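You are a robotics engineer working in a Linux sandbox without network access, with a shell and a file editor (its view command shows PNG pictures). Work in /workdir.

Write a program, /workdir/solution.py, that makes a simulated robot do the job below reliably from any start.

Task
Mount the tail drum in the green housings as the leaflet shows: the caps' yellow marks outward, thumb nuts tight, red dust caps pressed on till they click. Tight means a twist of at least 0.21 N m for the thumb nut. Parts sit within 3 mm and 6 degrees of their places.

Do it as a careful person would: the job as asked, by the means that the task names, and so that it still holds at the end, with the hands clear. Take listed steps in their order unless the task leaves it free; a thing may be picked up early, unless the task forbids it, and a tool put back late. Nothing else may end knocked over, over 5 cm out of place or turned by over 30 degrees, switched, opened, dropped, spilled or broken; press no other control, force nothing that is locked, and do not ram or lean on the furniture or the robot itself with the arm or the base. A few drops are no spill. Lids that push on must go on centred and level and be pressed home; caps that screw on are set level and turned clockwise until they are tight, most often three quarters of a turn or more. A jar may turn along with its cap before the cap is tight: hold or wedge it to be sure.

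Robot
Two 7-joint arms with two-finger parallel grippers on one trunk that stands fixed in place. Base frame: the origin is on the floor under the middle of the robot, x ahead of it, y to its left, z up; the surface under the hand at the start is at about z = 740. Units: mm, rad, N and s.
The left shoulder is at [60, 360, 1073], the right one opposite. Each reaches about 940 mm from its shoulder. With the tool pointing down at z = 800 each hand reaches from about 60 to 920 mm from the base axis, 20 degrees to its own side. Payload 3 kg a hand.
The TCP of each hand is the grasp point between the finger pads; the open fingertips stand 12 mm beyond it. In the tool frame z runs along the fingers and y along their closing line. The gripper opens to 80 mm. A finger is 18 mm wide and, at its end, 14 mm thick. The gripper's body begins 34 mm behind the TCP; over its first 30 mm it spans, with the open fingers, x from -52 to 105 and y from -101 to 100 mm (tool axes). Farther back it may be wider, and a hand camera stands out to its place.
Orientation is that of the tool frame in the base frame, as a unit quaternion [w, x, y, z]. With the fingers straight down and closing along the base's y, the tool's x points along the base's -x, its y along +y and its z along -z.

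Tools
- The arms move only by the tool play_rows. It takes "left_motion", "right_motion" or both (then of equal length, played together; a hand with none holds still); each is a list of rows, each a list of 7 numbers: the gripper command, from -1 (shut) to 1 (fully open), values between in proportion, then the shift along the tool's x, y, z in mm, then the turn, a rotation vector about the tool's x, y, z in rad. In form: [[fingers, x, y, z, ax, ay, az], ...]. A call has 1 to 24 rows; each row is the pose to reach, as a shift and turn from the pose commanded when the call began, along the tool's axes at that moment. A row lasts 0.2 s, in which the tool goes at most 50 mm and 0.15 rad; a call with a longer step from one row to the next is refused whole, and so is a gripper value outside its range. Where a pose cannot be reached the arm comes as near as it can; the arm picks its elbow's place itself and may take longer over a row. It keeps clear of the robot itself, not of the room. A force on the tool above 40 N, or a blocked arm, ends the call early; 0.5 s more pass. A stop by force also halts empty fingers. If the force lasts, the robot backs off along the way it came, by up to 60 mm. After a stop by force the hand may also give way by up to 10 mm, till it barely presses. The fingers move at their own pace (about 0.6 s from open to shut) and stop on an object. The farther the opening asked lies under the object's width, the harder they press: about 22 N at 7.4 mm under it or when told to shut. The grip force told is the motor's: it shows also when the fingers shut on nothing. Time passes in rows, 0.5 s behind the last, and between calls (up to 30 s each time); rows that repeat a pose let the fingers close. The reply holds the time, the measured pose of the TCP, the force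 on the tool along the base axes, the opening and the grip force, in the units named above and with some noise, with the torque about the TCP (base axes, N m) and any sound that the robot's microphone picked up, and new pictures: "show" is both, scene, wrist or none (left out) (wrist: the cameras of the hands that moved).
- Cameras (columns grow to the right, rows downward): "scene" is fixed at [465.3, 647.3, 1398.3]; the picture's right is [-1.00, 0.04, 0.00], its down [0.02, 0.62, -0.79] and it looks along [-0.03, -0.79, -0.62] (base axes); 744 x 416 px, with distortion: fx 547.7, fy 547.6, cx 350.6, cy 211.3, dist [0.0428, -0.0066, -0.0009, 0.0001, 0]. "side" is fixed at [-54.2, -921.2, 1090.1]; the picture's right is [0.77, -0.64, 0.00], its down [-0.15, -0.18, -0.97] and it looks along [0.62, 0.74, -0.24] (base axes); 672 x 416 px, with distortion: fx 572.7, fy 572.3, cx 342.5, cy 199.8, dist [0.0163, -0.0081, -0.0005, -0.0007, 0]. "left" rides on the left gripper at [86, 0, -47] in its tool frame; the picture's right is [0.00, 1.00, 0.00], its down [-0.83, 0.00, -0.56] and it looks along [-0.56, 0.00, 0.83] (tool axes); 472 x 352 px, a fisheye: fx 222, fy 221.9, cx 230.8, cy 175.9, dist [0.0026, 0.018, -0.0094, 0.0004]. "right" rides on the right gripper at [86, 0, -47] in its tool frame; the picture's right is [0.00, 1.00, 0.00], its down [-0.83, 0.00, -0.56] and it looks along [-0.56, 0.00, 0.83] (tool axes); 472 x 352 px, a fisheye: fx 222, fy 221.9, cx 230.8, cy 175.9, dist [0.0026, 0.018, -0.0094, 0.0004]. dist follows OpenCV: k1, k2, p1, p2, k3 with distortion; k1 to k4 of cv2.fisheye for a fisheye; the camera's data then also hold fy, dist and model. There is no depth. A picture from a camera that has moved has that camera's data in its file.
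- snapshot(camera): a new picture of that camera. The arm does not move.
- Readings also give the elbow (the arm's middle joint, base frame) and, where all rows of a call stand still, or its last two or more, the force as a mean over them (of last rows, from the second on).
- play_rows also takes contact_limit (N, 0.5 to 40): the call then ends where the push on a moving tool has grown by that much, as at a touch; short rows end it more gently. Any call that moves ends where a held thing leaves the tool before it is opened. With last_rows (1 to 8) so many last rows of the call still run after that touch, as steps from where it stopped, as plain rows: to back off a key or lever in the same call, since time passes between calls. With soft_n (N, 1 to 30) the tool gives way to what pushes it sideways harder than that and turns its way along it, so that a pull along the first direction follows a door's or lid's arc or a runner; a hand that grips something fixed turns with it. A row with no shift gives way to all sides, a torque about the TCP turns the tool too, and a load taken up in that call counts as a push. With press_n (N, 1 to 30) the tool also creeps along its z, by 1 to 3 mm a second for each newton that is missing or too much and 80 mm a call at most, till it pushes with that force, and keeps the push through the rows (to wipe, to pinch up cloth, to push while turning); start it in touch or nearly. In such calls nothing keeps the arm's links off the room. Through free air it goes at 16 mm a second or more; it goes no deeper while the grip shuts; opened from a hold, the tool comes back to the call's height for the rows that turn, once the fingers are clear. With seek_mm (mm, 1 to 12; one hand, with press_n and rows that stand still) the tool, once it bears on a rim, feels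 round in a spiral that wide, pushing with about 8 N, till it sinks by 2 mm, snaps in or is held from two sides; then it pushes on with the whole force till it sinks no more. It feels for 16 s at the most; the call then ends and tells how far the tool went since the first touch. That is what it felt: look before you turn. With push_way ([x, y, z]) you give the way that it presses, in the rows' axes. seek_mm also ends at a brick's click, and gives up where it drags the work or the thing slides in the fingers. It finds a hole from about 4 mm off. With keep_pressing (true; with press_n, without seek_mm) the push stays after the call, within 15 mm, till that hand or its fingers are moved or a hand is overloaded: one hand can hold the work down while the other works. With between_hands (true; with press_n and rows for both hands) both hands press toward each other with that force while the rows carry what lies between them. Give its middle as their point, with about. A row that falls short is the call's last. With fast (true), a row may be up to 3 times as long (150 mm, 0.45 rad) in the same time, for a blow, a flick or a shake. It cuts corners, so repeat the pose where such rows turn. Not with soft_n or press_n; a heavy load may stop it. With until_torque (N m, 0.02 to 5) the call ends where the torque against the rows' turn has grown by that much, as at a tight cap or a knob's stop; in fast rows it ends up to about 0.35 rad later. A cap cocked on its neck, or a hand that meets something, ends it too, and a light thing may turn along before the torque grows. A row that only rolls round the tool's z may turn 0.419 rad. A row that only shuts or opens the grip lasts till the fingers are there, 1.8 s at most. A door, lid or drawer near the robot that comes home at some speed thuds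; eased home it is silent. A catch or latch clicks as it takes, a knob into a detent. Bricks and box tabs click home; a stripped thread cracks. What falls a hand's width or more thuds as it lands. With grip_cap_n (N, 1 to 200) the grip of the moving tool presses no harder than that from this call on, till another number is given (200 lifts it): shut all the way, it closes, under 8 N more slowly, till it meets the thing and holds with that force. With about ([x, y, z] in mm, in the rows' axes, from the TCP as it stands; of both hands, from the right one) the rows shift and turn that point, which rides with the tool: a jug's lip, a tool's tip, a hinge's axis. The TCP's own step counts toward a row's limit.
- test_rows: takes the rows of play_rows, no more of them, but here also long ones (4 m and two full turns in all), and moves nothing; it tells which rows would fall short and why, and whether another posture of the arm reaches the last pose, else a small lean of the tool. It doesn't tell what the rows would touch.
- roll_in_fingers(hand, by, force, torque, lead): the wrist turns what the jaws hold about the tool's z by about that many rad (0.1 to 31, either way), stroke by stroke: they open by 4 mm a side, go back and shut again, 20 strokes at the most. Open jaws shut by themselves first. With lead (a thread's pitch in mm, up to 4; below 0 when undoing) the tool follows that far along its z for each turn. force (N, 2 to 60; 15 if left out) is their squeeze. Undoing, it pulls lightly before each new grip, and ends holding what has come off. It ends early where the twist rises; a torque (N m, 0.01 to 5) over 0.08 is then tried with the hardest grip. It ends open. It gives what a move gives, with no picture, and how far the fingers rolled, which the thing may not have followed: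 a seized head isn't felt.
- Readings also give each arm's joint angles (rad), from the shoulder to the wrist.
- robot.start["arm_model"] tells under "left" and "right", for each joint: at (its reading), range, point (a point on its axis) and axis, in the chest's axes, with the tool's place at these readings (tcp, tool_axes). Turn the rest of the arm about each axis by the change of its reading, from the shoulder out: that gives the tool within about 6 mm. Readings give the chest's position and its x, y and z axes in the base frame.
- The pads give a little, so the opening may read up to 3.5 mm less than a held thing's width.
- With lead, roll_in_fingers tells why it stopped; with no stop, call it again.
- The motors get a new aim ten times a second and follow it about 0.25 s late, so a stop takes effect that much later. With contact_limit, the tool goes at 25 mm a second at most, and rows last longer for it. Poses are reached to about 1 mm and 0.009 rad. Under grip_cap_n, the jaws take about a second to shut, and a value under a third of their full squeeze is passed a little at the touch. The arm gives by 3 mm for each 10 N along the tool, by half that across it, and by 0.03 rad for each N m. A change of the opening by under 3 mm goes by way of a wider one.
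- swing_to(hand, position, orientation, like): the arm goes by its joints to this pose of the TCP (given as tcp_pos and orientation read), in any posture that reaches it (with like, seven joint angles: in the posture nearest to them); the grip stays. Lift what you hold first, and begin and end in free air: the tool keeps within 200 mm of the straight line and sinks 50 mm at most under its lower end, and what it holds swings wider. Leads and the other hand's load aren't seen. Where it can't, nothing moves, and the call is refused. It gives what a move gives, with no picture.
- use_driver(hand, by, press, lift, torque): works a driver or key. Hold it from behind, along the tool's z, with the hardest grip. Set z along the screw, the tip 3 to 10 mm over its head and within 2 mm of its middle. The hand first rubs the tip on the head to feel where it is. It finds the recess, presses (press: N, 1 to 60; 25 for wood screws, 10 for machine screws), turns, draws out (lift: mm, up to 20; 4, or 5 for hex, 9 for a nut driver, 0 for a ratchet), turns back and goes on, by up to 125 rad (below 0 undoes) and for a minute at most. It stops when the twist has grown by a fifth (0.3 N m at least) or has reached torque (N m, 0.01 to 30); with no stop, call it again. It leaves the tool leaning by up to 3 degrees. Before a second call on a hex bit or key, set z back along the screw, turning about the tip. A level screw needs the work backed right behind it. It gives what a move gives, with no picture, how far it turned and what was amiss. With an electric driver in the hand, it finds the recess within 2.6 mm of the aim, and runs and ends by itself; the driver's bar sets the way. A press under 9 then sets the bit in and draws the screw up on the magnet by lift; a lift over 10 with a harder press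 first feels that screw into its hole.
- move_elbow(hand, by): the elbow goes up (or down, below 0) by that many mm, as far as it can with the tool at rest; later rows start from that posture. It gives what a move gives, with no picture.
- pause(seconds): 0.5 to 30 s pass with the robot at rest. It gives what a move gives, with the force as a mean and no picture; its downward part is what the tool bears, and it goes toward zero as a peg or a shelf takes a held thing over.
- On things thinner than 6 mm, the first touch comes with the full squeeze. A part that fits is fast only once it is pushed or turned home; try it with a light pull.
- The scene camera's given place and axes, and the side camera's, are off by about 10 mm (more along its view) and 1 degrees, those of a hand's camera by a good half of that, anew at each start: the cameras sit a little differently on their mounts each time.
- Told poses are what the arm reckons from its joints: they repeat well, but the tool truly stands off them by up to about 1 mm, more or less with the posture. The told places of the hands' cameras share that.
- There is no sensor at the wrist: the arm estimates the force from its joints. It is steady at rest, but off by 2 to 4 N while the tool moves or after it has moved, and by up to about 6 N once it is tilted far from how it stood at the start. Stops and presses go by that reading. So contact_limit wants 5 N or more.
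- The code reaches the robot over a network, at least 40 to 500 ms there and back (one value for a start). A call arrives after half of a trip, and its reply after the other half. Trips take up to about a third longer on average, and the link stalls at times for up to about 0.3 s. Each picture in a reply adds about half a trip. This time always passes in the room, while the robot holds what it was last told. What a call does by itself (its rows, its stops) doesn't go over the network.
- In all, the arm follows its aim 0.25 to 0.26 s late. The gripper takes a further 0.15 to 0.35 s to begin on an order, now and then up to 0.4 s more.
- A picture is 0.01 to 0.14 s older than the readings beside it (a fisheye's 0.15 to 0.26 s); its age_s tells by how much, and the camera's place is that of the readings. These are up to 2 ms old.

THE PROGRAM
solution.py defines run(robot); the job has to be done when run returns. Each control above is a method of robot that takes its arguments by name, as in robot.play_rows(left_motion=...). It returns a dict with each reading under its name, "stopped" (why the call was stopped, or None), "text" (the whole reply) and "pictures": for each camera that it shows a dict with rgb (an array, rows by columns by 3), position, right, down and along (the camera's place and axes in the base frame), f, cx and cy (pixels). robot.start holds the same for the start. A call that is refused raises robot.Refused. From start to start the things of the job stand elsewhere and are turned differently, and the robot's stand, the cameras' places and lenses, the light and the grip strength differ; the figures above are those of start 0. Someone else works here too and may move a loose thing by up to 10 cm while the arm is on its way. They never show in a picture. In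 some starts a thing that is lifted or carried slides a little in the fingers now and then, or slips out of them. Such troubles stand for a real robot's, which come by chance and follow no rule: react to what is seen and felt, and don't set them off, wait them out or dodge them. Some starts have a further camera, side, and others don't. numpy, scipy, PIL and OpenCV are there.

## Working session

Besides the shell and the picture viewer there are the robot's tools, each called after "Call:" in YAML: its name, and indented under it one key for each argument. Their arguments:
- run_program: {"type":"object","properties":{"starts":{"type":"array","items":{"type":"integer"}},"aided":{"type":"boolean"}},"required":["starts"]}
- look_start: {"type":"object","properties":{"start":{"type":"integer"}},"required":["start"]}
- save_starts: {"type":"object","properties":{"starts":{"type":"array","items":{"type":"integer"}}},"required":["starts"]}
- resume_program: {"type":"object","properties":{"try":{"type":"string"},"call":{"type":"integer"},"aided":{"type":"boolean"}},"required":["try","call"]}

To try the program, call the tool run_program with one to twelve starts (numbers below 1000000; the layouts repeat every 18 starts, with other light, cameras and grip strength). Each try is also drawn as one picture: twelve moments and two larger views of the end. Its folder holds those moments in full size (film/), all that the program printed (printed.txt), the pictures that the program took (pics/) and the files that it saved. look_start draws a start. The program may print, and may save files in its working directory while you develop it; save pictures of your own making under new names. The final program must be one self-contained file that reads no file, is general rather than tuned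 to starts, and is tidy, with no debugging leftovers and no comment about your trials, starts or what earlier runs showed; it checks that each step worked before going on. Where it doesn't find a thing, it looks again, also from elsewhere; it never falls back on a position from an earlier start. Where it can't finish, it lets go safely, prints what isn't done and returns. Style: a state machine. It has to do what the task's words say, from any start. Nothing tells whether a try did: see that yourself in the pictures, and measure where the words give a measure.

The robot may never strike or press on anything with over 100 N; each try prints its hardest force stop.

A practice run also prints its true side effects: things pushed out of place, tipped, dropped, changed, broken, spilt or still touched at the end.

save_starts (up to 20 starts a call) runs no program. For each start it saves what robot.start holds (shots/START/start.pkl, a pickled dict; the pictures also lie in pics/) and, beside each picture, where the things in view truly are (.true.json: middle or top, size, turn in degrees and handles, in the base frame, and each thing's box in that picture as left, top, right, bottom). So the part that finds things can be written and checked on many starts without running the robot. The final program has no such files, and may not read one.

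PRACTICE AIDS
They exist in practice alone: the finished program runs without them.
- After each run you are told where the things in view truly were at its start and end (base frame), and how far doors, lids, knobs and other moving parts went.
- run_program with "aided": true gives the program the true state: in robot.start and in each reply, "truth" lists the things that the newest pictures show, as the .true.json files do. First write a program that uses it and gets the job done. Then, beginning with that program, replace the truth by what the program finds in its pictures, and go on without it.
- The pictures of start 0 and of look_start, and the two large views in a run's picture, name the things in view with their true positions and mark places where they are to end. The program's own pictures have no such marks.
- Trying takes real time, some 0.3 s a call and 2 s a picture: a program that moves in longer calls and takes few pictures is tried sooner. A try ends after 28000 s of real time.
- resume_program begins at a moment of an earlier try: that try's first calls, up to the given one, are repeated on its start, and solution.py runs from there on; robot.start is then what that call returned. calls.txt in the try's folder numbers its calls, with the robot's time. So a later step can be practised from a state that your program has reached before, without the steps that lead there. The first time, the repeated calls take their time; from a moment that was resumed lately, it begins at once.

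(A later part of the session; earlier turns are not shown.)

Call:
run_program:
  starts: [124,125,126,127,128,129,130,131,132,133,134,135]

```text
start 124: the program ran to its end; ended at 1833 s after 690 calls; force stops 0; side effects: none; picture: runs/071_start124/film.png
truly, at the start (base frame, mm): tail drum middle [380.0, 129.0, 786.0], turned -91.0 degrees; drum shaft middle [377.0, -31.0, 768.0], turned -91.0 degrees; brass spacer middle [343.0, 376.0, 753.0], turned -45.0 degrees; ball bearing middle [522.0, 284.0, 760.0], turned -151.0 degrees; end disc middle [430.0, 277.0, 780.0], turned -79.0 degrees; housing cap middle [577.0, 374.0, 763.0], turned 46.0 degrees; brass spacer middle [542.0, -345.0, 753.0], turned -28.0 degrees; ball bearing middle [366.0, -181.0, 760.0], turned 12.0 degrees; end disc middle [521.0, -265.0, 780.0], turned -66.0 degrees; housing cap middle [680.0, -302.0, 763.0], turned 81.0 degrees; dust cap middle [467.0, -10.0, 748.0], turned -7.0 degrees; thumb nut middle [667.0, 144.0, 747.0], turned -64.0 degrees; thumb nut middle [565.0, 178.0, 747.0], turned -21.0 degrees; dust cap middle [708.0, 70.0, 748.0], turned 132.0 degrees; thumb nut middle [417.0, -344.0, 747.0], turned 91.0 degrees; thumb nut middle [721.0, -223.0, 747.0], turned -65.0 degrees
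truly, at the end (base frame, mm): tail drum middle [558.0, 18.0, 783.0], turned -90.0 degrees; drum shaft middle [558.0, 19.0, 783.0], turned 90.0 degrees; brass spacer middle [559.0, 69.0, 783.0], turned 90.0 degrees; ball bearing middle [559.0, 90.0, 784.0], turned 90.0 degrees; end disc middle [559.0, 102.0, 783.0], turned -90.0 degrees; housing cap middle [559.0, 94.0, 807.0], turned 90.0 degrees; brass spacer middle [558.0, -33.0, 783.0], turned -90.0 degrees; ball bearing middle [558.0, -53.0, 784.0], turned -90.0 degrees; end disc middle [558.0, -65.0, 783.0], turned -90.0 degrees; housing cap middle [558.0, -57.0, 807.0], turned -90.0 degrees; dust cap middle [558.0, -57.0, 828.0], turned 22.0 degrees; thumb nut middle [604.0, -57.0, 813.0], turned -42.0 degrees; thumb nut middle [513.0, 95.0, 813.0], turned -59.0 degrees; dust cap middle [559.0, 94.0, 828.0], turned -4.0 degrees; thumb nut middle [512.0, -57.0, 813.0], turned -145.0 degrees; thumb nut middle [605.0, 95.0, 813.0], turned -58.0 degrees
The tail drum is mounted.

start 125: the program ran to its end; ended at 2121 s after 794 calls; force stops 0; side effects: none; picture: runs/071_start125/film.png
truly, at the start (base frame, mm): tail drum middle [530.0, 129.0, 786.0], turned -92.0 degrees; drum shaft middle [525.0, -31.0, 768.0], turned -92.0 degrees; brass spacer middle [567.0, 249.0, 753.0], turned 178.0 degrees; ball bearing middle [438.0, 133.0, 760.0], turned 55.0 degrees; end disc middle [499.0, 212.0, 780.0], turned -95.0 degrees; housing cap middle [760.0, 329.0, 763.0], turned -40.0 degrees; brass spacer middle [654.0, -154.0, 753.0], turned -35.0 degrees; ball bearing middle [469.0, -258.0, 760.0], turned 175.0 degrees; end disc middle [498.0, -343.0, 780.0], turned -96.0 degrees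; housing cap middle [843.0, -293.0, 763.0], turned -69.0 degrees; dust cap middle [600.0, 382.0, 748.0], turned -75.0 degrees; thumb nut middle [609.0, 329.0, 747.0], turned 98.0 degrees; thumb nut middle [424.0, 254.0, 747.0], turned -149.0 degrees; dust cap middle [517.0, -192.0, 748.0], turned -31.0 degrees; thumb nut middle [600.0, -170.0, 747.0], turned 14.0 degrees; thumb nut middle [653.0, -292.0, 747.0], turned 132.0 degrees
truly, at the end (base frame, mm): tail drum middle [658.0, 22.0, 783.0], turned -90.0 degrees; drum shaft middle [658.0, 21.0, 783.0], turned 90.0 degrees; brass spacer middle [658.0, 73.0, 783.0], turned 89.0 degrees; ball bearing middle [657.0, -50.0, 784.0], turned -90.0 degrees; end disc middle [658.0, 105.0, 784.0], turned -90.0 degrees; housing cap middle [658.0, 97.0, 807.0], turned 90.0 degrees; brass spacer middle [657.0, -29.0, 783.0], turned -90.0 degrees; ball bearing middle [658.0, 92.0, 784.0], turned -90.0 degrees; end disc middle [657.0, -62.0, 783.0], turned -90.0 degrees; housing cap middle [658.0, -54.0, 807.0], turned -91.0 degrees; dust cap middle [658.0, 97.0, 828.0], turned -120.0 degrees; thumb nut middle [704.0, 97.0, 813.0], turned 31.0 degrees; thumb nut middle [612.0, 97.0, 813.0], turned 157.0 degrees; dust cap middle [658.0, -54.0, 828.0], turned -1.0 degrees; thumb nut middle [703.0, -55.0, 813.0], turned -36.0 degrees; thumb nut middle [611.0, -55.0, 813.0], turned 150.0 degrees
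While putting on the spacers and bearings: the bearing slipped out of the fingers.
While putting on the spacers and bearings: the bearing slipped out of the fingers.
While fitting the caps: the cap slipped out of the fingers.
While fitting and tightening the thumb nuts: the nut slipped out of the fingers.
The tail drum is mounted.

start 126: the program ran to its end; ended at 449 s after 160 calls; force stops 0; side effects: none; picture: runs/071_start126/film.png
truly, at the start (base frame, mm): tail drum middle [415.0, -58.0, 786.0], turned -93.0 degrees; drum shaft middle [408.0, -218.0, 768.0], turned -93.0 degrees; brass spacer middle [476.0, 193.0, 753.0], turned -19.0 degrees; ball bearing middle [320.0, -119.0, 760.0], turned 147.0 degrees; end disc middle [396.0, 107.0, 780.0], turned -85.0 degrees; housing cap middle [602.0, 172.0, 763.0], turned 97.0 degrees; brass spacer middle [603.0, -478.0, 753.0], turned 124.0 degrees; ball bearing middle [497.0, -475.0, 760.0], turned -78.0 degrees; end disc middle [383.0, -445.0, 780.0], turned -77.0 degrees; housing cap middle [700.0, -442.0, 763.0], turned 166.0 degrees; dust cap middle [326.0, 173.0, 748.0], turned 107.0 degrees; thumb nut middle [426.0, 36.0, 747.0], turned -176.0 degrees; thumb nut middle [588.0, 34.0, 747.0], turned -27.0 degrees; dust cap middle [669.0, -208.0, 748.0], turned -77.0 degrees; thumb nut middle [556.0, -302.0, 747.0], turned -168.0 degrees; thumb nut middle [490.0, -380.0, 747.0], turned 74.0 degrees
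truly, at the end (base frame, mm): tail drum middle [478.0, 95.0, 768.0], turned -150.0 degrees; drum shaft middle [485.0, 99.0, 767.0], turned 30.0 degrees; brass spacer middle [606.0, 304.0, 753.0], turned -58.0 degrees; ball bearing middle [320.0, -119.0, 760.0], turned 147.0 degrees; end disc middle [395.0, 107.0, 780.0], turned -84.0 degrees; housing cap middle [602.0, 172.0, 763.0], turned 97.0 degrees; brass spacer middle [522.0, 120.0, 767.0], turned 30.0 degrees; ball bearing middle [497.0, -475.0, 760.0], turned -78.0 degrees; end disc middle [383.0, -445.0, 780.0], turned -77.0 degrees; housing cap middle [700.0, -442.0, 763.0], turned 166.0 degrees; dust cap middle [326.0, 173.0, 748.0], turned 107.0 degrees; thumb nut middle [426.0, 36.0, 747.0], turned -176.0 degrees; thumb nut middle [588.0, 34.0, 747.0], turned -27.0 degrees; dust cap middle [669.0, -208.0, 748.0], turned -77.0 degrees; thumb nut middle [556.0, -302.0, 747.0], turned -168.0 degrees; thumb nut middle [490.0, -380.0, 747.0], turned 74.0 degrees
While putting on the spacers and bearings: the spacer slipped out of the fingers.
While putting on the spacers and bearings: a spacer is not where it was.
While putting on the spacers and bearings: no spacer is seen within reach.
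While putting on the spacers and bearings: no spacer is seen within reach.
While putting on the spacers and bearings: a spacer is not where it was.
While putting on the spacers and bearings: no spacer is seen within reach.
Not done: putting on the spacers and bearings; setting the drum into the housings; fitting the end discs; fitting the caps; fitting and tightening the thumb nuts; pressing on the dust caps; the last look at the work.

start 127: the program ran to its end; ended at 1182 s after 453 calls; force stops 0; side effects: ball bearing on the floor; picture: runs/071_start127/film.png
truly, at the start (base frame, mm): tail drum middle [658.0, 234.0, 768.0], turned 162.0 degrees; drum shaft middle [594.0, -57.0, 768.0], turned -90.0 degrees; brass spacer middle [773.0, 347.0, 753.0], turned 60.0 degrees; ball bearing middle [473.0, 292.0, 760.0], turned -3.0 degrees; end disc middle [535.0, 189.0, 780.0], turned -95.0 degrees; housing cap middle [782.0, 156.0, 763.0], turned -109.0 degrees; brass spacer middle [665.0, -437.0, 753.0], turned 65.0 degrees; ball bearing middle [715.0, -344.0, 760.0], turned 125.0 degrees; end disc middle [559.0, -285.0, 780.0], turned -98.0 degrees; housing cap middle [695.0, -239.0, 763.0], turned 120.0 degrees; dust cap middle [695.0, 297.0, 748.0], turned 168.0 degrees; thumb nut middle [735.0, 279.0, 747.0], turned 10.0 degrees; thumb nut middle [674.0, 349.0, 747.0], turned -84.0 degrees; dust cap middle [516.0, -410.0, 748.0], turned -166.0 degrees; thumb nut middle [828.0, -405.0, 747.0], turned -97.0 degrees; thumb nut middle [774.0, -347.0, 747.0], turned -57.0 degrees
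truly, at the end (base frame, mm): tail drum middle [499.0, 258.0, 778.0], turned -19.0 degrees; drum shaft middle [594.0, -57.0, 768.0], turned -90.0 degrees; brass spacer middle [498.0, -218.0, 753.0], turned 0.0 degrees; ball bearing middle [341.0, 325.0, 7.0], turned 37.0 degrees; end disc middle [528.0, 178.0, 779.0], turned -92.0 degrees; housing cap middle [782.0, 156.0, 763.0], turned -109.0 degrees; brass spacer middle [740.0, -284.0, 753.0], turned 120.0 degrees; ball bearing middle [715.0, -344.0, 760.0], turned 125.0 degrees; end disc middle [559.0, -285.0, 780.0], turned -98.0 degrees; housing cap middle [695.0, -239.0, 763.0], turned 120.0 degrees; dust cap middle [695.0, 297.0, 748.0], turned 168.0 degrees; thumb nut middle [735.0, 279.0, 747.0], turned 10.0 degrees; thumb nut middle [674.0, 349.0, 747.0], turned -84.0 degrees; dust cap middle [516.0, -410.0, 748.0], turned -166.0 degrees; thumb nut middle [828.0, -405.0, 747.0], turned -97.0 degrees; thumb nut middle [774.0, -347.0, 747.0], turned -57.0 degrees
While taking up the drum: the drum slipped out of the fingers.
While taking up the drum: a spacer is not in sight.
While taking up the drum: no drum could be taken.
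While taking up the drum: no drum could be taken.
While taking up the drum: no drum could be taken.
While taking up the drum: no drum could be taken.
Not done: taking up the drum; putting the shaft through the drum; putting on the spacers and bearings; setting the drum into the housings; fitting the end discs; fitting the caps; fitting and tightening the thumb nuts; pressing on the dust caps; the last look at the work.

start 128: the program ran to its end; ended at 2078 s after 701 calls; force stops 0; side effects: none; picture: runs/071_start128/film.png
truly, at the start (base frame, mm): tail drum middle [602.0, 426.0, 768.0], turned -94.0 degrees; drum shaft middle [452.0, -20.0, 768.0], turned -90.0 degrees; brass spacer middle [362.0, 353.0, 753.0], turned 110.0 degrees; ball bearing middle [375.0, 90.0, 760.0], turned -135.0 degrees; end disc middle [404.0, 238.0, 780.0], turned -91.0 degrees; housing cap middle [675.0, 283.0, 763.0], turned 173.0 degrees; brass spacer middle [469.0, -327.0, 753.0], turned -144.0 degrees; ball bearing middle [367.0, 42.0, 760.0], turned 73.0 degrees; end disc middle [470.0, -250.0, 780.0], turned -83.0 degrees; housing cap middle [741.0, -217.0, 763.0], turned -38.0 degrees; dust cap middle [581.0, 214.0, 748.0], turned -158.0 degrees; thumb nut middle [716.0, 156.0, 747.0], turned 6.0 degrees; thumb nut middle [713.0, -12.0, 747.0], turned -70.0 degrees; dust cap middle [655.0, -197.0, 748.0], turned 109.0 degrees; thumb nut middle [566.0, -263.0, 747.0], turned -34.0 degrees; thumb nut middle [383.0, -283.0, 747.0], turned -109.0 degrees
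truly, at the end (base frame, mm): tail drum middle [609.0, 70.0, 783.0], turned -90.0 degrees; drum shaft middle [609.0, 71.0, 783.0], turned 90.0 degrees; brass spacer middle [609.0, 121.0, 783.0], turned -90.0 degrees; ball bearing middle [609.0, -1.0, 784.0], turned 90.0 degrees; end disc middle [608.0, 154.0, 783.0], turned -90.0 degrees; housing cap middle [609.0, 146.0, 807.0], turned 90.0 degrees; brass spacer middle [609.0, 19.0, 783.0], turned 91.0 degrees; ball bearing middle [608.0, 142.0, 784.0], turned -90.0 degrees; end disc middle [609.0, -13.0, 783.0], turned -90.0 degrees; housing cap middle [609.0, -6.0, 807.0], turned -90.0 degrees; dust cap middle [609.0, -6.0, 828.0], turned -145.0 degrees; thumb nut middle [655.0, -6.0, 813.0], turned -47.0 degrees; thumb nut middle [563.0, -6.0, 813.0], turned -34.0 degrees; dust cap middle [609.0, 146.0, 828.0], turned 140.0 degrees; thumb nut middle [655.0, 146.0, 813.0], turned -22.0 degrees; thumb nut middle [563.0, 146.0, 813.0], turned -99.0 degrees
The tail drum is mounted.

start 129: the program ran to its end; ended at 2342 s after 910 calls; force stops 2, the hardest at 40 N; side effects: none; picture: runs/071_start129/film.png
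truly, at the start (base frame, mm): tail drum middle [558.0, 420.0, 768.0], turned 172.0 degrees; drum shaft middle [319.0, 9.0, 768.0], turned -82.0 degrees; brass spacer middle [622.0, 292.0, 753.0], turned -84.0 degrees; ball bearing middle [471.0, 337.0, 751.0], turned 1.0 degrees; end disc middle [439.0, 263.0, 780.0], turned -89.0 degrees; housing cap middle [514.0, 299.0, 763.0], turned 176.0 degrees; brass spacer middle [733.0, -204.0, 753.0], turned 4.0 degrees; ball bearing middle [419.0, -167.0, 760.0], turned 65.0 degrees; end disc middle [330.0, -279.0, 780.0], turned -100.0 degrees; housing cap middle [538.0, -214.0, 763.0], turned -17.0 degrees; dust cap middle [460.0, 215.0, 748.0], turned 176.0 degrees; thumb nut middle [337.0, 273.0, 747.0], turned 2.0 degrees; thumb nut middle [641.0, 162.0, 747.0], turned 24.0 degrees; dust cap middle [754.0, -196.0, 748.0], turned -139.0 degrees; thumb nut middle [440.0, -236.0, 747.0], turned -2.0 degrees; thumb nut middle [640.0, 49.0, 747.0], turned -61.0 degrees
truly, at the end (base frame, mm): tail drum middle [507.0, 69.0, 783.0], turned 90.0 degrees; drum shaft middle [507.0, 69.0, 783.0], turned 90.0 degrees; brass spacer middle [506.0, 19.0, 783.0], turned 90.0 degrees; ball bearing middle [506.0, -2.0, 784.0], turned -90.0 degrees; end disc middle [507.0, 152.0, 783.0], turned -90.0 degrees; housing cap middle [507.0, 145.0, 807.0], turned 89.0 degrees; brass spacer middle [507.0, 120.0, 783.0], turned -90.0 degrees; ball bearing middle [507.0, 140.0, 784.0], turned -90.0 degrees; end disc middle [506.0, -14.0, 783.0], turned -90.0 degrees; housing cap middle [506.0, -7.0, 807.0], turned -90.0 degrees; dust cap middle [506.0, -7.0, 828.0], turned 177.0 degrees; thumb nut middle [553.0, 145.0, 813.0], turned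 -148.0 degrees; thumb nut middle [552.0, -7.0, 813.0], turned -52.0 degrees; dust cap middle [507.0, 145.0, 828.0], turned -125.0 degrees; thumb nut middle [461.0, 145.0, 813.0], turned -3.0 degrees; thumb nut middle [460.0, -7.0, 813.0], turned 176.0 degrees
While taking up the drum: a move was stopped in row 1 (left hand): the force on the tool passed its limit at 40 N (the readings are from after the stop); the commanded pose is now the measured one.
While fitting the caps: the cap slipped out of the fingers.
The tail drum is mounted.

start 130: the program ran to its end; ended at 2213 s after 731 calls; force stops 0; side effects: none; picture: runs/071_start130/film.png
truly, at the start (base frame, mm): tail drum middle [514.0, 255.0, 768.0], turned -93.0 degrees; drum shaft middle [400.0, -90.0, 768.0], turned -90.0 degrees; brass spacer middle [477.0, 114.0, 753.0], turned 161.0 degrees; ball bearing middle [423.0, 139.0, 760.0], turned 6.0 degrees; end disc middle [360.0, 156.0, 779.0], turned -118.0 degrees; housing cap middle [625.0, 191.0, 763.0], turned 121.0 degrees; brass spacer middle [357.0, -353.0, 753.0], turned 36.0 degrees; ball bearing middle [574.0, -281.0, 760.0], turned 101.0 degrees; end disc middle [429.0, -318.0, 780.0], turned -119.0 degrees; housing cap middle [585.0, -391.0, 763.0], turned -9.0 degrees; dust cap middle [463.0, -107.0, 748.0], turned 86.0 degrees; thumb nut middle [686.0, 289.0, 747.0], turned 75.0 degrees; thumb nut middle [334.0, 97.0, 747.0], turned 95.0 degrees; dust cap middle [738.0, -310.0, 748.0], turned 83.0 degrees; thumb nut middle [336.0, -245.0, 747.0], turned 12.0 degrees; thumb nut middle [662.0, -101.0, 747.0], turned -95.0 degrees
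truly, at the end (base frame, mm): tail drum middle [557.0, -27.0, 783.0], turned -90.0 degrees; drum shaft middle [557.0, -28.0, 783.0], turned 90.0 degrees; brass spacer middle [557.0, -78.0, 783.0], turned -90.0 degrees; ball bearing middle [557.0, -99.0, 784.0], turned 90.0 degrees; end disc middle [557.0, 55.0, 783.0], turned -90.0 degrees; housing cap middle [557.0, 48.0, 807.0], turned 90.0 degrees; brass spacer middle [557.0, 24.0, 783.0], turned -90.0 degrees; ball bearing middle [557.0, 44.0, 784.0], turned -90.0 degrees; end disc middle [557.0, -111.0, 783.0], turned -90.0 degrees; housing cap middle [557.0, -104.0, 807.0], turned -89.0 degrees; dust cap middle [557.0, -104.0, 828.0], turned 101.0 degrees; thumb nut middle [511.0, 48.0, 813.0], turned 2.0 degrees; thumb nut middle [603.0, 48.0, 813.0], turned 21.0 degrees; dust cap middle [557.0, 48.0, 828.0], turned 126.0 degrees; thumb nut middle [511.0, -104.0, 813.0], turned -4.0 degrees; thumb nut middle [603.0, -104.0, 813.0], turned 9.0 degrees
While putting on the spacers and bearings: the shaft's end is not seen where it should be.
The tail drum is mounted.

start 131: the program ran to its end; ended at 1965 s after 661 calls; force stops 0; side effects: none; picture: runs/071_start131/film.png
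truly, at the start (base frame, mm): tail drum middle [531.0, 256.0, 768.0], turned -23.0 degrees; drum shaft middle [369.0, -44.0, 768.0], turned -94.0 degrees; brass spacer middle [416.0, 201.0, 753.0], turned -119.0 degrees; ball bearing middle [456.0, 111.0, 760.0], turned -12.0 degrees; end disc middle [410.0, 245.0, 780.0], turned -90.0 degrees; housing cap middle [640.0, 218.0, 763.0], turned 170.0 degrees; brass spacer middle [687.0, -182.0, 753.0], turned 75.0 degrees; ball bearing middle [354.0, -386.0, 760.0], turned -54.0 degrees; end disc middle [419.0, -295.0, 780.0], turned -96.0 degrees; housing cap middle [526.0, -195.0, 763.0], turned 159.0 degrees; dust cap middle [483.0, 222.0, 748.0], turned -114.0 degrees; thumb nut middle [347.0, 377.0, 747.0], turned -33.0 degrees; thumb nut middle [672.0, 7.0, 747.0], turned -60.0 degrees; dust cap middle [623.0, -177.0, 748.0], turned 131.0 degrees; thumb nut middle [612.0, -254.0, 747.0], turned -85.0 degrees; thumb nut middle [690.0, -112.0, 747.0], turned 178.0 degrees
truly, at the end (base frame, mm): tail drum middle [559.0, 18.0, 783.0], turned -91.0 degrees; drum shaft middle [559.0, 19.0, 783.0], turned 89.0 degrees; brass spacer middle [558.0, -33.0, 783.0], turned 90.0 degrees; ball bearing middle [558.0, -53.0, 784.0], turned -91.0 degrees; end disc middle [559.0, 102.0, 784.0], turned -91.0 degrees; housing cap middle [560.0, 95.0, 807.0], turned 89.0 degrees; brass spacer middle [559.0, 69.0, 783.0], turned 90.0 degrees; ball bearing middle [559.0, 90.0, 784.0], turned 89.0 degrees; end disc middle [558.0, -65.0, 784.0], turned -90.0 degrees; housing cap middle [558.0, -57.0, 807.0], turned -91.0 degrees; dust cap middle [560.0, 95.0, 828.0], turned -145.0 degrees; thumb nut middle [512.0, -57.0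, 813.0], turned -126.0 degrees; thumb nut middle [604.0, -58.0, 813.0], turned -37.0 degrees; dust cap middle [558.0, -57.0, 828.0], turned 160.0 degrees; thumb nut middle [513.0, 95.0, 813.0], turned -78.0 degrees; thumb nut middle [605.0, 94.0, 813.0], turned -111.0 degrees
The tail drum is mounted.

start 132: the program ran to its end; ended at 1902 s after 704 calls; force stops 0; side effects: none; picture: runs/071_start132/film.png
truly, at the start (base frame, mm): tail drum middle [638.0, 287.0, 768.0], turned -80.0 degrees; drum shaft middle [363.0, 57.0, 768.0], turned -84.0 degrees; brass spacer middle [433.0, 223.0, 753.0], turned -154.0 degrees; ball bearing middle [556.0, 449.0, 760.0], turned 40.0 degrees; end disc middle [376.0, 331.0, 780.0], turned -91.0 degrees; housing cap middle [279.0, 357.0, 763.0], turned -180.0 degrees; brass spacer middle [310.0, -111.0, 753.0], turned 147.0 degrees; ball bearing middle [270.0, -9.0, 760.0], turned 65.0 degrees; end disc middle [334.0, -269.0, 780.0], turned -112.0 degrees; housing cap middle [469.0, -163.0, 763.0], turned -1.0 degrees; dust cap middle [484.0, 250.0, 748.0], turned 7.0 degrees; thumb nut middle [484.0, 290.0, 747.0], turned -169.0 degrees; thumb nut middle [636.0, 76.0, 747.0], turned 29.0 degrees; dust cap middle [623.0, -75.0, 748.0], turned -4.0 degrees; thumb nut middle [531.0, -157.0, 747.0], turned -7.0 degrees; thumb nut middle [622.0, 24.0, 747.0], turned 99.0 degrees
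truly, at the end (base frame, mm): tail drum middle [507.0, 70.0, 783.0], turned -90.0 degrees; drum shaft middle [507.0, 70.0, 783.0], turned 90.0 degrees; brass spacer middle [508.0, 121.0, 783.0], turned 89.0 degrees; ball bearing middle [508.0, 141.0, 784.0], turned -90.0 degrees; end disc middle [508.0, 153.0, 783.0], turned -90.0 degrees; housing cap middle [507.0, -7.0, 807.0], turned -90.0 degrees; brass spacer middle [507.0, 19.0, 783.0], turned -91.0 degrees; ball bearing middle [507.0, -2.0, 784.0], turned -90.0 degrees; end disc middle [507.0, -14.0, 783.0], turned -90.0 degrees; housing cap middle [508.0, 145.0, 807.0], turned 90.0 degrees; dust cap middle [508.0, 145.0, 828.0], turned -23.0 degrees; thumb nut middle [554.0, 146.0, 813.0], turned 133.0 degrees; thumb nut middle [461.0, -6.0, 813.0], turned -123.0 degrees; dust cap middle [507.0, -7.0, 828.0], turned -50.0 degrees; thumb nut middle [462.0, 146.0, 813.0], turned -38.0 degrees; thumb nut middle [553.0, -6.0, 813.0], turned -36.0 degrees
The tail drum is mounted.

start 133: the program ran to its end; ended at 2025 s after 756 calls; force stops 1, the hardest at 40 N; side effects: none; picture: runs/071_start133/film.png
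truly, at the start (base frame, mm): tail drum middle [381.0, 14.0, 786.0], turned -97.0 degrees; drum shaft middle [362.0, -145.0, 768.0], turned -97.0 degrees; brass spacer middle [615.0, 83.0, 753.0], turned -111.0 degrees; ball bearing middle [336.0, 273.0, 760.0], turned 154.0 degrees; end disc middle [410.0, 145.0, 780.0], turned -90.0 degrees; housing cap middle [420.0, 97.0, 763.0], turned -89.0 degrees; brass spacer middle [597.0, -415.0, 753.0], turned 15.0 degrees; ball bearing middle [340.0, -362.0, 760.0], turned 81.0 degrees; end disc middle [410.0, -405.0, 780.0], turned -90.0 degrees; housing cap middle [537.0, -305.0, 763.0], turned -32.0 degrees; dust cap middle [449.0, 9.0, 748.0], turned 111.0 degrees; thumb nut middle [562.0, 188.0, 747.0], turned 116.0 degrees; thumb nut middle [538.0, 269.0, 747.0], turned 155.0 degrees; dust cap middle [345.0, -267.0, 748.0], turned -171.0 degrees; thumb nut middle [438.0, -475.0, 747.0], turned 65.0 degrees; thumb nut middle [675.0, -117.0, 747.0], turned -10.0 degrees
truly, at the end (base frame, mm): tail drum middle [558.0, -79.0, 783.0], turned -90.0 degrees; drum shaft middle [558.0, -79.0, 783.0], turned 90.0 degrees; brass spacer middle [558.0, -28.0, 783.0], turned 90.0 degrees; ball bearing middle [558.0, -151.0, 784.0], turned -90.0 degrees; end disc middle [558.0, 4.0, 784.0], turned -90.0 degrees; housing cap middle [558.0, -155.0, 807.0], turned -90.0 degrees; brass spacer middle [558.0, -130.0, 783.0], turned -90.0 degrees; ball bearing middle [558.0, -8.0, 784.0], turned 90.0 degrees; end disc middle [558.0, -163.0, 784.0], turned -90.0 degrees; housing cap middle [558.0, -4.0, 807.0], turned 90.0 degrees; dust cap middle [558.0, -155.0, 828.0], turned 66.0 degrees; thumb nut middle [604.0, -4.0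, 813.0], turned 58.0 degrees; thumb nut middle [512.0, -3.0, 813.0], turned 98.0 degrees; dust cap middle [558.0, -4.0, 828.0], turned -142.0 degrees; thumb nut middle [512.0, -155.0, 813.0], turned 69.0 degrees; thumb nut middle [604.0, -156.0, 813.0], turned 53.0 degrees
While fitting and tightening the thumb nuts: a nut is not where it was.
While fitting and tightening the thumb nuts: a nut is not where it was.
The tail drum is mounted.

start 134: the program ran to its end; ended at 1751 s after 615 calls; force stops 0; side effects: none; picture: runs/071_start134/film.png
truly, at the start (base frame, mm): tail drum middle [583.0, 290.0, 768.0], turned -73.0 degrees; drum shaft middle [414.0, -109.0, 768.0], turned -91.0 degrees; brass spacer middle [687.0, 126.0, 753.0], turned 37.0 degrees; ball bearing middle [360.0, 265.0, 760.0], turned 16.0 degrees; end disc middle [410.0, 195.0, 780.0], turned -90.0 degrees; housing cap middle [519.0, 181.0, 763.0], turned 96.0 degrees; brass spacer middle [351.0, -221.0, 753.0], turned 51.0 degrees; ball bearing middle [342.0, -143.0, 760.0], turned 172.0 degrees; end disc middle [410.0, -339.0, 780.0], turned -90.0 degrees; housing cap middle [602.0, -198.0, 763.0], turned -106.0 degrees; dust cap middle [450.0, 125.0, 748.0], turned 107.0 degrees; thumb nut middle [673.0, 194.0, 747.0], turned 20.0 degrees; thumb nut middle [505.0, 274.0, 747.0], turned -14.0 degrees; dust cap middle [668.0, -30.0, 748.0], turned 56.0 degrees; thumb nut middle [436.0, -397.0, 747.0], turned 150.0 degrees; thumb nut middle [513.0, -303.0, 747.0], turned 144.0 degrees
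truly, at the end (base frame, mm): tail drum middle [559.0, -29.0, 783.0], turned -90.0 degrees; drum shaft middle [559.0, -29.0, 783.0], turned 90.0 degrees; brass spacer middle [559.0, 22.0, 783.0], turned -90.0 degrees; ball bearing middle [559.0, -101.0, 784.0], turned 90.0 degrees; end disc middle [559.0, 54.0, 784.0], turned -90.0 degrees; housing cap middle [559.0, 46.0, 807.0], turned 90.0 degrees; brass spacer middle [559.0, -80.0, 783.0], turned -90.0 degrees; ball bearing middle [559.0, 42.0, 784.0], turned 90.0 degrees; end disc middle [559.0, -112.0, 783.0], turned -90.0 degrees; housing cap middle [559.0, -105.0, 807.0], turned -90.0 degrees; dust cap middle [559.0, 46.0, 828.0], turned 92.0 degrees; thumb nut middle [513.0, 47.0, 813.0], turned -37.0 degrees; thumb nut middle [605.0, 47.0, 813.0], turned -72.0 degrees; dust cap middle [559.0, -105.0, 828.0], turned -153.0 degrees; thumb nut middle [605.0, -105.0, 813.0], turned -85.0 degrees; thumb nut middle [513.0, -105.0, 813.0], turned 162.0 degrees
The tail drum is mounted.

start 135: the program ran to its end; ended at 2031 s after 709 calls; force stops 0; side effects: none; picture: runs/071_start135/film.png
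truly, at the start (base frame, mm): tail drum middle [525.0, 301.0, 768.0], turned 67.0 degrees; drum shaft middle [426.0, -72.0, 768.0], turned -91.0 degrees; brass spacer middle [645.0, 259.0, 753.0], turned -90.0 degrees; ball bearing middle [359.0, 343.0, 760.0], turned 174.0 degrees; end disc middle [410.0, 167.0, 780.0], turned -82.0 degrees; housing cap middle [528.0, 173.0, 763.0], turned 130.0 degrees; brass spacer middle [426.0, -438.0, 753.0], turned -142.0 degrees; ball bearing middle [428.0, -203.0, 760.0], turned -78.0 degrees; end disc middle [354.0, -371.0, 780.0], turned -103.0 degrees; housing cap middle [327.0, -170.0, 763.0], turned -174.0 degrees; dust cap middle [333.0, 256.0, 748.0], turned 103.0 degrees; thumb nut middle [674.0, 307.0, 747.0], turned -29.0 degrees; thumb nut middle [669.0, 126.0, 747.0], turned 61.0 degrees; dust cap middle [397.0, -401.0, 748.0], turned 88.0 degrees; thumb nut middle [606.0, -193.0, 747.0], turned 121.0 degrees; thumb nut middle [669.0, -184.0, 747.0], turned -83.0 degrees
truly, at the end (base frame, mm): tail drum middle [558.0, -28.0, 783.0], turned 90.0 degrees; drum shaft middle [557.0, -29.0, 783.0], turned 90.0 degrees; brass spacer middle [557.0, 23.0, 783.0], turned 90.0 degrees; ball bearing middle [557.0, 43.0, 784.0], turned -90.0 degrees; end disc middle [557.0, 55.0, 783.0], turned -90.0 degrees; housing cap middle [558.0, -104.0, 807.0], turned -89.0 degrees; brass spacer middle [558.0, -79.0, 783.0], turned -89.0 degrees; ball bearing middle [558.0, -100.0, 784.0], turned 90.0 degrees; end disc middle [558.0, -112.0, 783.0], turned -90.0 degrees; housing cap middle [557.0, 48.0, 807.0], turned 90.0 degrees; dust cap middle [557.0, 48.0, 828.0], turned 74.0 degrees; thumb nut middle [511.0, 47.0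, 813.0], turned -102.0 degrees; thumb nut middle [603.0, 47.0, 813.0], turned -58.0 degrees; dust cap middle [558.0, -104.0, 828.0], turned -137.0 degrees; thumb nut middle [512.0, -105.0, 813.0], turned 105.0 degrees; thumb nut middle [604.0, -105.0, 813.0], turned -19.0 degrees
While putting on the spacers and bearings: the shaft's end is not seen where it should be.
The tail drum is mounted.
```

View /workdir/runs/071_start126/film.png

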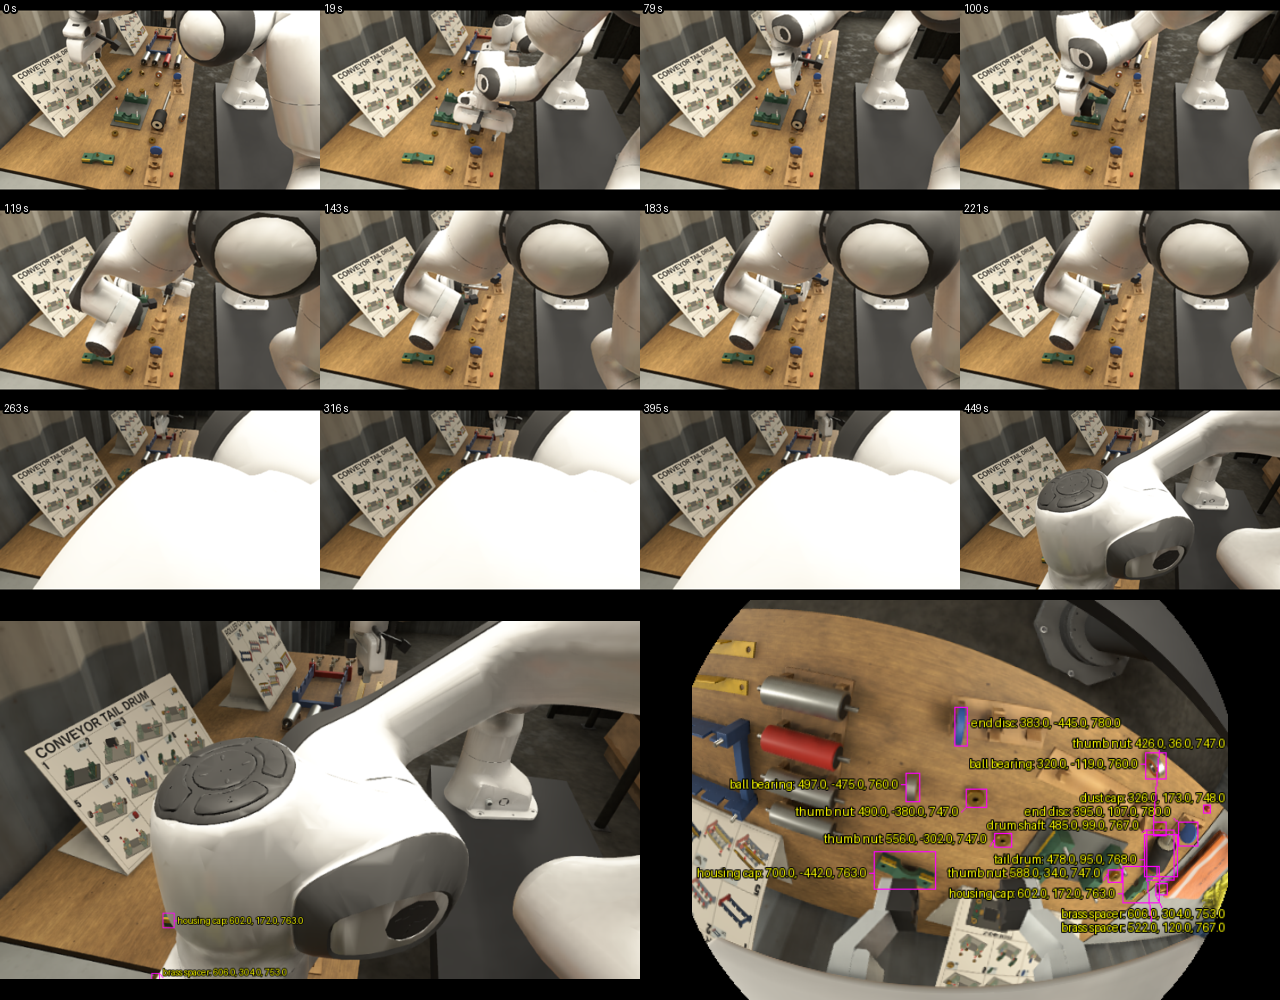

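View /workdir/runs/071_start127/film.png

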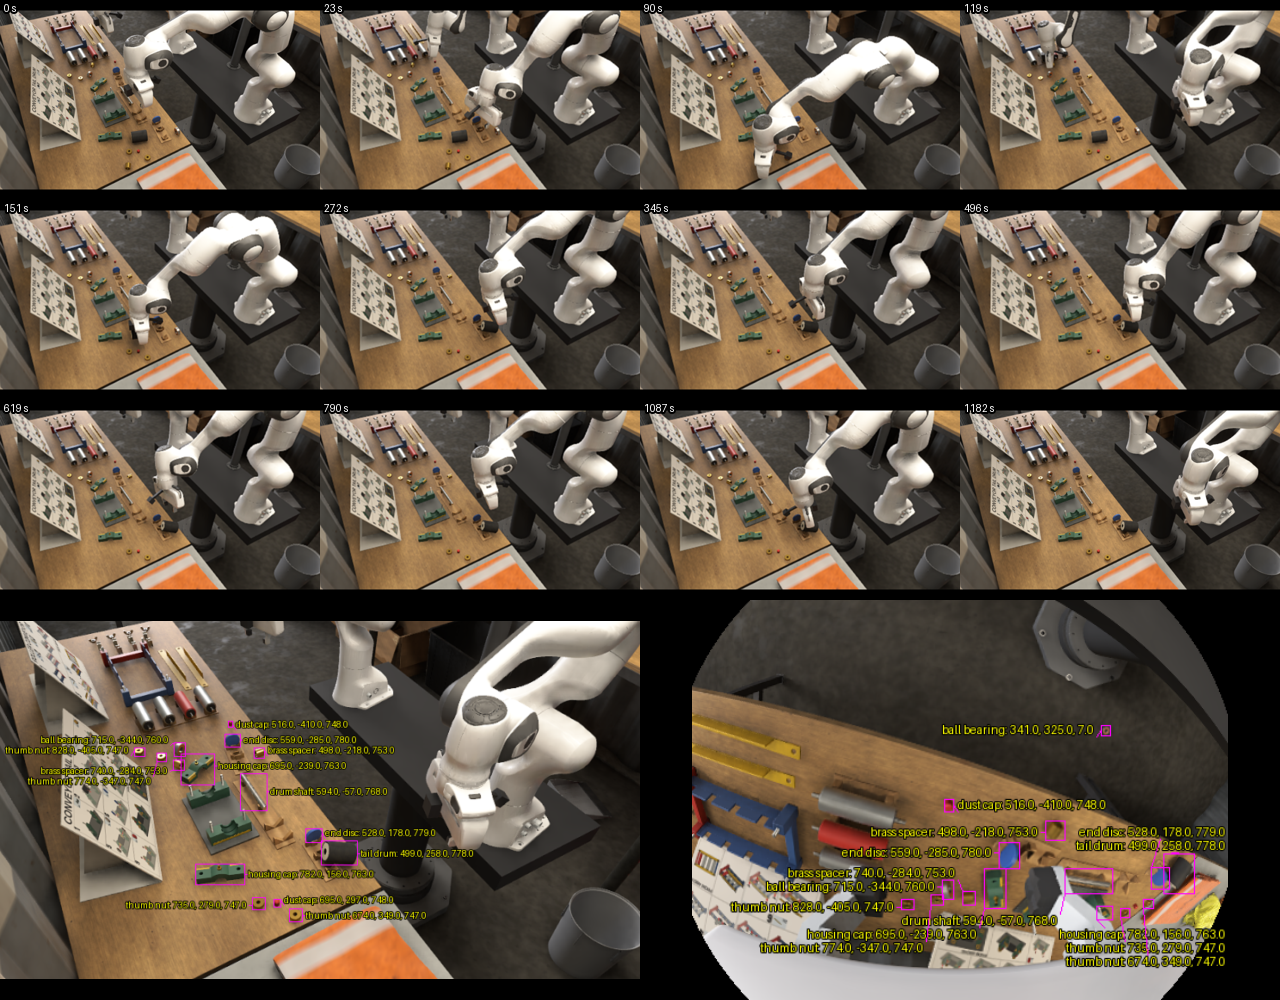

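```bash
cd /workdir; cat src/i_drum.py; sed -n 95,135p runs/071_start126/calls.txt | cut -c1-170
```

```text
# ---------------------------------------------------------------- building the drum in the air

NEAR, FAR = -1, 1           # the ends of the shaft, as seen from the robot
SHAFT_END, DRUM_END, FINGER_SIDE = SIZES["shaft"][1], SIZES["drum"][1], 9.0
RING_ORDER = [(kind, end) for kind in RINGS for end in (NEAR, FAR)]
STICK_OUT = -8.0            # the shaft's middle while its near tip has to show beyond each ring
FLUSH = 0.8                 # the shaft's middle when its near tip is flush with the bearing
BEARINGS_APART = 146.0      # between their middles, so that they pass the housings' lips
STATION_POSTURE = [-0.2, 0.4, 0.6, 2.2, 1.75, 1.2, -1.05]
CHAMFERS = {"shaft": 2.0, "bearing": 0.8}
# Where to aim beside and over the axis, try by try; how deep a part sits in the fingers is the least certain.
AIM_OFFSETS = ((0, 0), (0, -1.2), (-1.5, -0.5), (1.5, -0.5), (-3, -0.5), (3, -0.5), (0, 1.2))


def likeness(a, b):
    """1 for two equal pictures, 0 for two that have nothing in common."""
    return 1 - np.mean((a - b) ** 2) / (a.var() + b.var() + (a.mean() - b.mean()) ** 2 + 20)


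class Stack:
    """The drum, held level in one hand, while the other hand feeds parts onto its axis from the opposite side.

    The shaft slides freely in the drum, so a ring that misses it pushes it along without any force being felt.
    The holder's camera therefore watches the near end, and a ring is let go only if that end has stayed.
    """

    def __init__(self, hands):
        self.hands, (self.holder, self.feeder) = hands, hands.arms
        self.shaft = None               # where the shaft's middle is along the axis
        self.rings = {}                 # the same for each ring, by its kind and end
        self.mismatch = np.zeros(3)     # from where the holder reckons the drum to where the feeder does
        self.end_on, self.misses = False, 0

    def station(self):
        """The holder's pose between the arms; for a ring that is held flat it turns the far end toward the feeder."""
        sign = self.holder.sign
        R = down(-sign * 100 * DEG) if self.end_on else down(0, 0, -sign * np.pi / 2)
        return Pose(self.hands.meeting_point(), R)

    def settle(self):
        """Takes the bare drum to the station in a posture from which the holder can later go on without a swing."""
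        place = self.station()
        self.holder.travel(Pose(place.p + 120 * self.holder.sign * EY, DOWN), step=30)
        self.holder.swing(place, STATION_POSTURE)

    def present(self):
        """Brings the drum to the station and gives its pose."""
        holder, place = self.holder, self.station()
        if not holder.pose.near(place, 5, 3):
            holder.travel(place, place.p[2] - 10, look=True, step=30)
        return self.drum_pose(holder.look())

    def drum_pose(self, view):
        """The drum's pose in the holder's view, with its axis toward the far end."""
        def forward(held):
            return view.tool @ Pose.along(held.p, held.axis * np.sign(-held.axis[0]))
        return forward(self.holder.check_hold(view, self.pieces(forward(self.holder.held.pose), "drum")))

    def pieces(self, drum, but=None):
        """The shapes and poses of the drum and of all that is on it."""
        offsets = [("drum", 0.0), ("shaft", self.shaft)] + [(kind, at) for (kind, _), at in self.rings.items()]
        return [(SHAPES[kind], drum @ Pose(at * EZ)) for kind, at in offsets if at is not None and kind != but]

    def strip(self, radius, places):
        """The holder's picture of a cylinder round the axis, a row for each of these places along it."""
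        view = self.holder.look()
        drum = self.drum_pose(view)
        arc = np.array([radius * level(heading(drum.inv(view.pose.p)) + angle) for angle in np.linspace(-55, 55, 25) * DEG])
        return sample(view.opponent, view.project(drum(arc + places[:, None, None] * EZ)))

    def bore_is_empty(self):
        view = self.holder.look()
        face = self.drum_pose(view) @ Pose(-DRUM_END * EZ)
        bore, around = (np.median(sample(view.opponent[..., 0], view.project(face(radius * FAN)))) for radius in (4, 18))
        return bore < 0.2 * around

    def near_end_shift(self):
        """How far the chamfer of the outermost piece at the near end is off its place, or None if it is not seen."""
        kind = "bearing" if ("bearing", NEAR) in self.rings else "shaft"
        radius, half = SIZES[kind]
        shifts = np.arange(4.5, -5, -0.25)
        strip = self.strip(radius, self.rings.get(("bearing", NEAR), self.shaft) - half + CHAMFERS[kind] + shifts)
        change = np.linalg.norm(np.roll(strip, -1, 0) - np.roll(strip, 1, 0), axis=-1).mean(1) / (strip[..., 0].mean(1) + 40)
        edges = shifts[(change == ndimage.maximum_filter1d(change, 5)) & (change > 0.05) & (np.abs(shifts) < 3.1)]
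        return edges[0] if len(edges) else None

    def near_tip(self, margin=0.0):
        """The brightness round the shaft's near tip; beyond a bearing it takes in the room that the tip would enter."""
        beyond = 3.5 if ("bearing", NEAR) in self.rings else -0.5
        places = self.shaft - SHAFT_END + np.arange(3.5 + margin, -beyond - margin - 0.1, -0.25)
        return self.strip(SIZES["shaft"][0], places)[..., 0]

    def tip_stayed(self, earlier):
        now = self.near_tip(1.5)
        return any(likeness(before, now[k:k + len(before)]) > 0.7
                   for before in earlier for k in range(len(now) - len(before) + 1))

    def feeding_pose(self, held, drum, at):
        """The feeder's pose that has the held part on the axis, this far from the drum's middle."""
        entry = -np.sign(at) * drum.axis
        R = down(heading(drum.axis), 0, self.holder.sign * np.pi / 2)
        lead = R @ held.axis
        lead *= np.sign(held.axis[2] if abs(held.axis[2]) > 0.7 else lead @ entry)
        R = turn_between(lead, entry) @ R
        return Pose(drum(at * EZ) - R @ held.p, R)

    def meet(self, held, end):
        """Brings first the feeder and then the drum to the station; gives the drum's pose for the feeder."""
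        self.end_on = abs(held.axis[2]) > 0.7
        place = self.station()
        gate = self.feeding_pose(held, Pose.along(place.p, -place.R[:, 0]), 60 * end) @ Pose(-170 * EZ)
        if not self.feeder.pose.near(gate, 220, 20):
            self.feeder.travel(gate, gate.p[2] - 10)
        return self.present().shifted(self.mismatch)

    def come_in(self, ready, drum, end):
        """Takes the feeder from beside the drum to a pose just beyond an end, the last of the way along the axis."""
        outside = ready.shifted(8 * end * drum.axis)
        corner = outside @ Pose(-55 * EZ)
        self.feeder.play(between(self.feeder.pose, corner, 30) + between(corner, outside, 15) + [outside] * 2)
        self.feeder.move(ready, step=4, look=True)

    def withdraw(self, drum, end, length=10):
        """Takes the feeder off along the axis and then back."""
        clear = self.feeder.pose.shifted(end * length * drum.axis)
        self.feeder.play(between(self.feeder.pose, clear, 8) + between(clear, clear @ Pose(-80 * EZ), 30))

    def aim(self, drum, end, mouth):
        """Lines the held part up with the axis as the feeder's own camera sees it; gives the axis and the hold."""
        feeder, half = self.feeder, SIZES[self.feeder.held.kind][1]
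        R = self.feeding_pose(feeder.held.pose, drum, end).R
        lookout = drum(mouth * EZ) - 55 * R[:, 2]
        views = [feeder.move(Pose(lookout + rise * EZ, R), step=30, look=True) for rise in (38, -38)]
        holds = [feeder.check_hold(view) for view in views]
        held = Pose((holds[0].p + holds[1].p) / 2 if norm(holds[0].p - holds[1].p) < 1 else holds[1].p, holds[1].R)
        holder = [(hand_shape(self.holder.width), self.holder.pose)]
        seen = Fit(drum, 0.0, 0)
        for _ in range(2):
            seen = fit(SHAPES["drum"], seen.pose, views, [2.5, 2.5, 2.5, 0.2, 0.2, 0.01], drum.R,
                       self.pieces(seen.pose, "drum") + holder)
        if seen.support < 0.3:
            raise Trouble("the drum is not seen in the other hand")
        self.mismatch, axis = self.mismatch + seen.pose.p - drum.p, seen.pose
        if self.shaft is not None:
            along = Pose(self.shaft * EZ)
            axis = fit(SHAPES["shaft"], axis @ along, views, [0.7, 0.7, 0.7, 0.1, 0.1, 0.01], axis.R,
                       self.pieces(axis, "shaft") + holder, reaches=(3, 2, 1.5, 1.5)).pose @ along.inv
        beside, over = AIM_OFFSETS[self.misses]
        axis = axis.shifted(beside * np.cross(EZ, axis.axis) + over * EZ)
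        self.come_in(self.feeding_pose(held, axis, mouth + end * (half + 4)), axis, end)
        return axis, held

    def feed(self, held, axis, at, force=10.0):
        """Moves the held part along the axis to this place, or until it bears; gives where it got to."""
        self.feeder.feel(self.feeding_pose(held, axis, at), force, slack=4)
        return axis.inv((self.feeder.pose @ held).p)[2]

    def hold_kept(self, held, drum):
        """Whether the feeder's camera still sees its part in the fingers as it sat when it was aimed."""
        view = self.feeder.look()
        view.screens = view.screens[:1]
        seen = fit(self.feeder.held.shape, view.tool @ held, [view], [1.5, 0.6, 1.5, 0.1, 1.5, 0.1], view.tool.R,
                   self.pieces(drum), (4, 3, 2, 1.5, 1.5))
        return seen.support > 0.27

    def note_miss(self, hold_kept=True):
        """Goes on to the next aim; after the last one, or if it has shifted, the part is set down and taken anew."""
        self.misses = (self.misses + 1) % len(AIM_OFFSETS) * hold_kept
        if not self.misses:
            self.feeder.ready_to_mount = False
            raise Trouble(f"the {self.feeder.held.kind} does not find its way in")

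    def insert_shaft(self):
        """Tries to feed the shaft into the drum as far as the fingers allow, and lets it go there."""
        axis, held = self.aim(self.meet(self.feeder.held.pose, NEAR), NEAR, -DRUM_END)
        reached = self.feed(held, axis, -(DRUM_END + FINGER_SIDE + 5))
        hold_kept = self.hold_kept(held, axis)
        if reached < -SHAFT_END or not hold_kept:
            self.withdraw(axis, NEAR, max(reached + DRUM_END + SHAFT_END, 0) + 8)
            self.feeder.check_hold(self.feeder.look())
            self.note_miss(hold_kept)
            return
        self.shaft, self.misses = reached, 0
        self.feeder.let_go()
        self.withdraw(axis, NEAR)

    def set_shaft(self):
        """Pushes the shaft to its place for the next ring, and looks that it is there."""
        if not self.rings and self.bore_is_empty():
            self.shaft = None
            raise Trouble("the shaft is not in the drum")
        flush = ("bearing", NEAR) in self.rings
        wanted = FLUSH if flush else STICK_OUT
        for doubt in (-20, 20, -20, 20, 0):
            if abs(self.shaft - wanted) > 2:
                self.push_shaft(wanted)
            shift = self.near_end_shift()
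            if shift is None:
                self.shaft += doubt
            elif flush:
                self.rings["bearing", NEAR] += shift
                return
            else:
                self.shaft += shift
                if abs(self.shaft - wanted) <= 2:
                    return
        raise Trouble("the shaft's end is not seen where it should be")

    def push_shaft(self, wanted):
        """Pushes the shaft along with the edge of a fingertip; a bearing at its near end comes to lie flush."""
        if self.feeder.held and self.feeder.held.upright:
            self.hands.put_down(self.feeder, self.feeder)
        end = np.sign(self.shaft - wanted)
        edge = Pose.along([end * FINGER_SIDE, self.feeder.width / 2 + 9, 11], end * EX + 0.14 * EZ)
        drum = self.meet(edge, end)
        self.come_in(self.feeding_pose(edge, drum, self.shaft + end * (SHAFT_END + 6)), drum, end)
        self.feed(edge, drum, wanted + end * (SHAFT_END - 1.5 * (wanted == FLUSH)), 10)
        self.withdraw(drum, end)
        self.shaft = wanted
        if ("bearing", NEAR) in self.rings:
            self.rings["bearing", NEAR] = wanted - SHAFT_END + SIZES["bearing"][1]

    def thread(self, end):
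        """Tries to thread the ring that the feeder holds onto this end, and lets it go if it has passed."""
        kind, tip = self.feeder.held.kind, self.shaft + end * SHAFT_END
        half = SIZES[kind][1]
        if kind == "spacer":
            at = end * (DRUM_END + half + 0.5)
        else:
            at = tip + half + 5 if end == NEAR else self.rings["bearing", NEAR] + BEARINGS_APART
        drum = self.meet(self.feeder.held.pose, end)
        earlier = [self.near_tip()]
        axis, held = self.aim(drum, end, tip)
        earlier.append(self.near_tip())
        reached = self.feed(held, axis, at)
        depth = end * (tip - reached) + half
        if depth < half + 1 or not self.tip_stayed(earlier):
            self.withdraw(axis, end, depth + 6)
            self.shaft -= end * max(depth, 3)
            self.note_miss()
            return
        self.misses = 0
        self.feeder.let_go()
        self.withdraw(axis, end)
        self.rings[kind, end] = reached
95 249.5 s play_rows
96 249.9 s test_rows
97 253.0 s play_rows
98 255.3 s play_rows
99 257.8 s play_rows
100 260.4 s play_rows
101 262.9 s play_rows
102 272.0 s snapshot
103 272.8 s test_rows
104 278.3 s play_rows
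105 278.9 s test_rows
106 282.8 s play_rows
107 283.4 s test_rows
108 285.0 s play_rows
109 287.7 s test_rows
110 292.6 s play_rows
111 295.7 s play_rows
112 298.1 s play_rows
113 300.8 s play_rows
114 303.2 s play_rows
115 316.3 s snapshot
116 317.0 s test_rows
117 322.1 s play_rows
118 322.9 s test_rows
119 326.6 s play_rows
120 327.1 s test_rows
121 328.8 s play_rows
122 331.0 s test_rows
123 335.0 s play_rows
124 337.3 s play_rows
125 339.7 s play_rows
126 342.4 s play_rows
127 344.9 s play_rows
128 355.0 s snapshot
129 357.7 s play_rows
130 360.2 s play_rows
131 363.0 s play_rows
132 365.5 s play_rows
133 374.9 s snapshot
134 375.6 s test_rows
135 381.1 s play_rows
```

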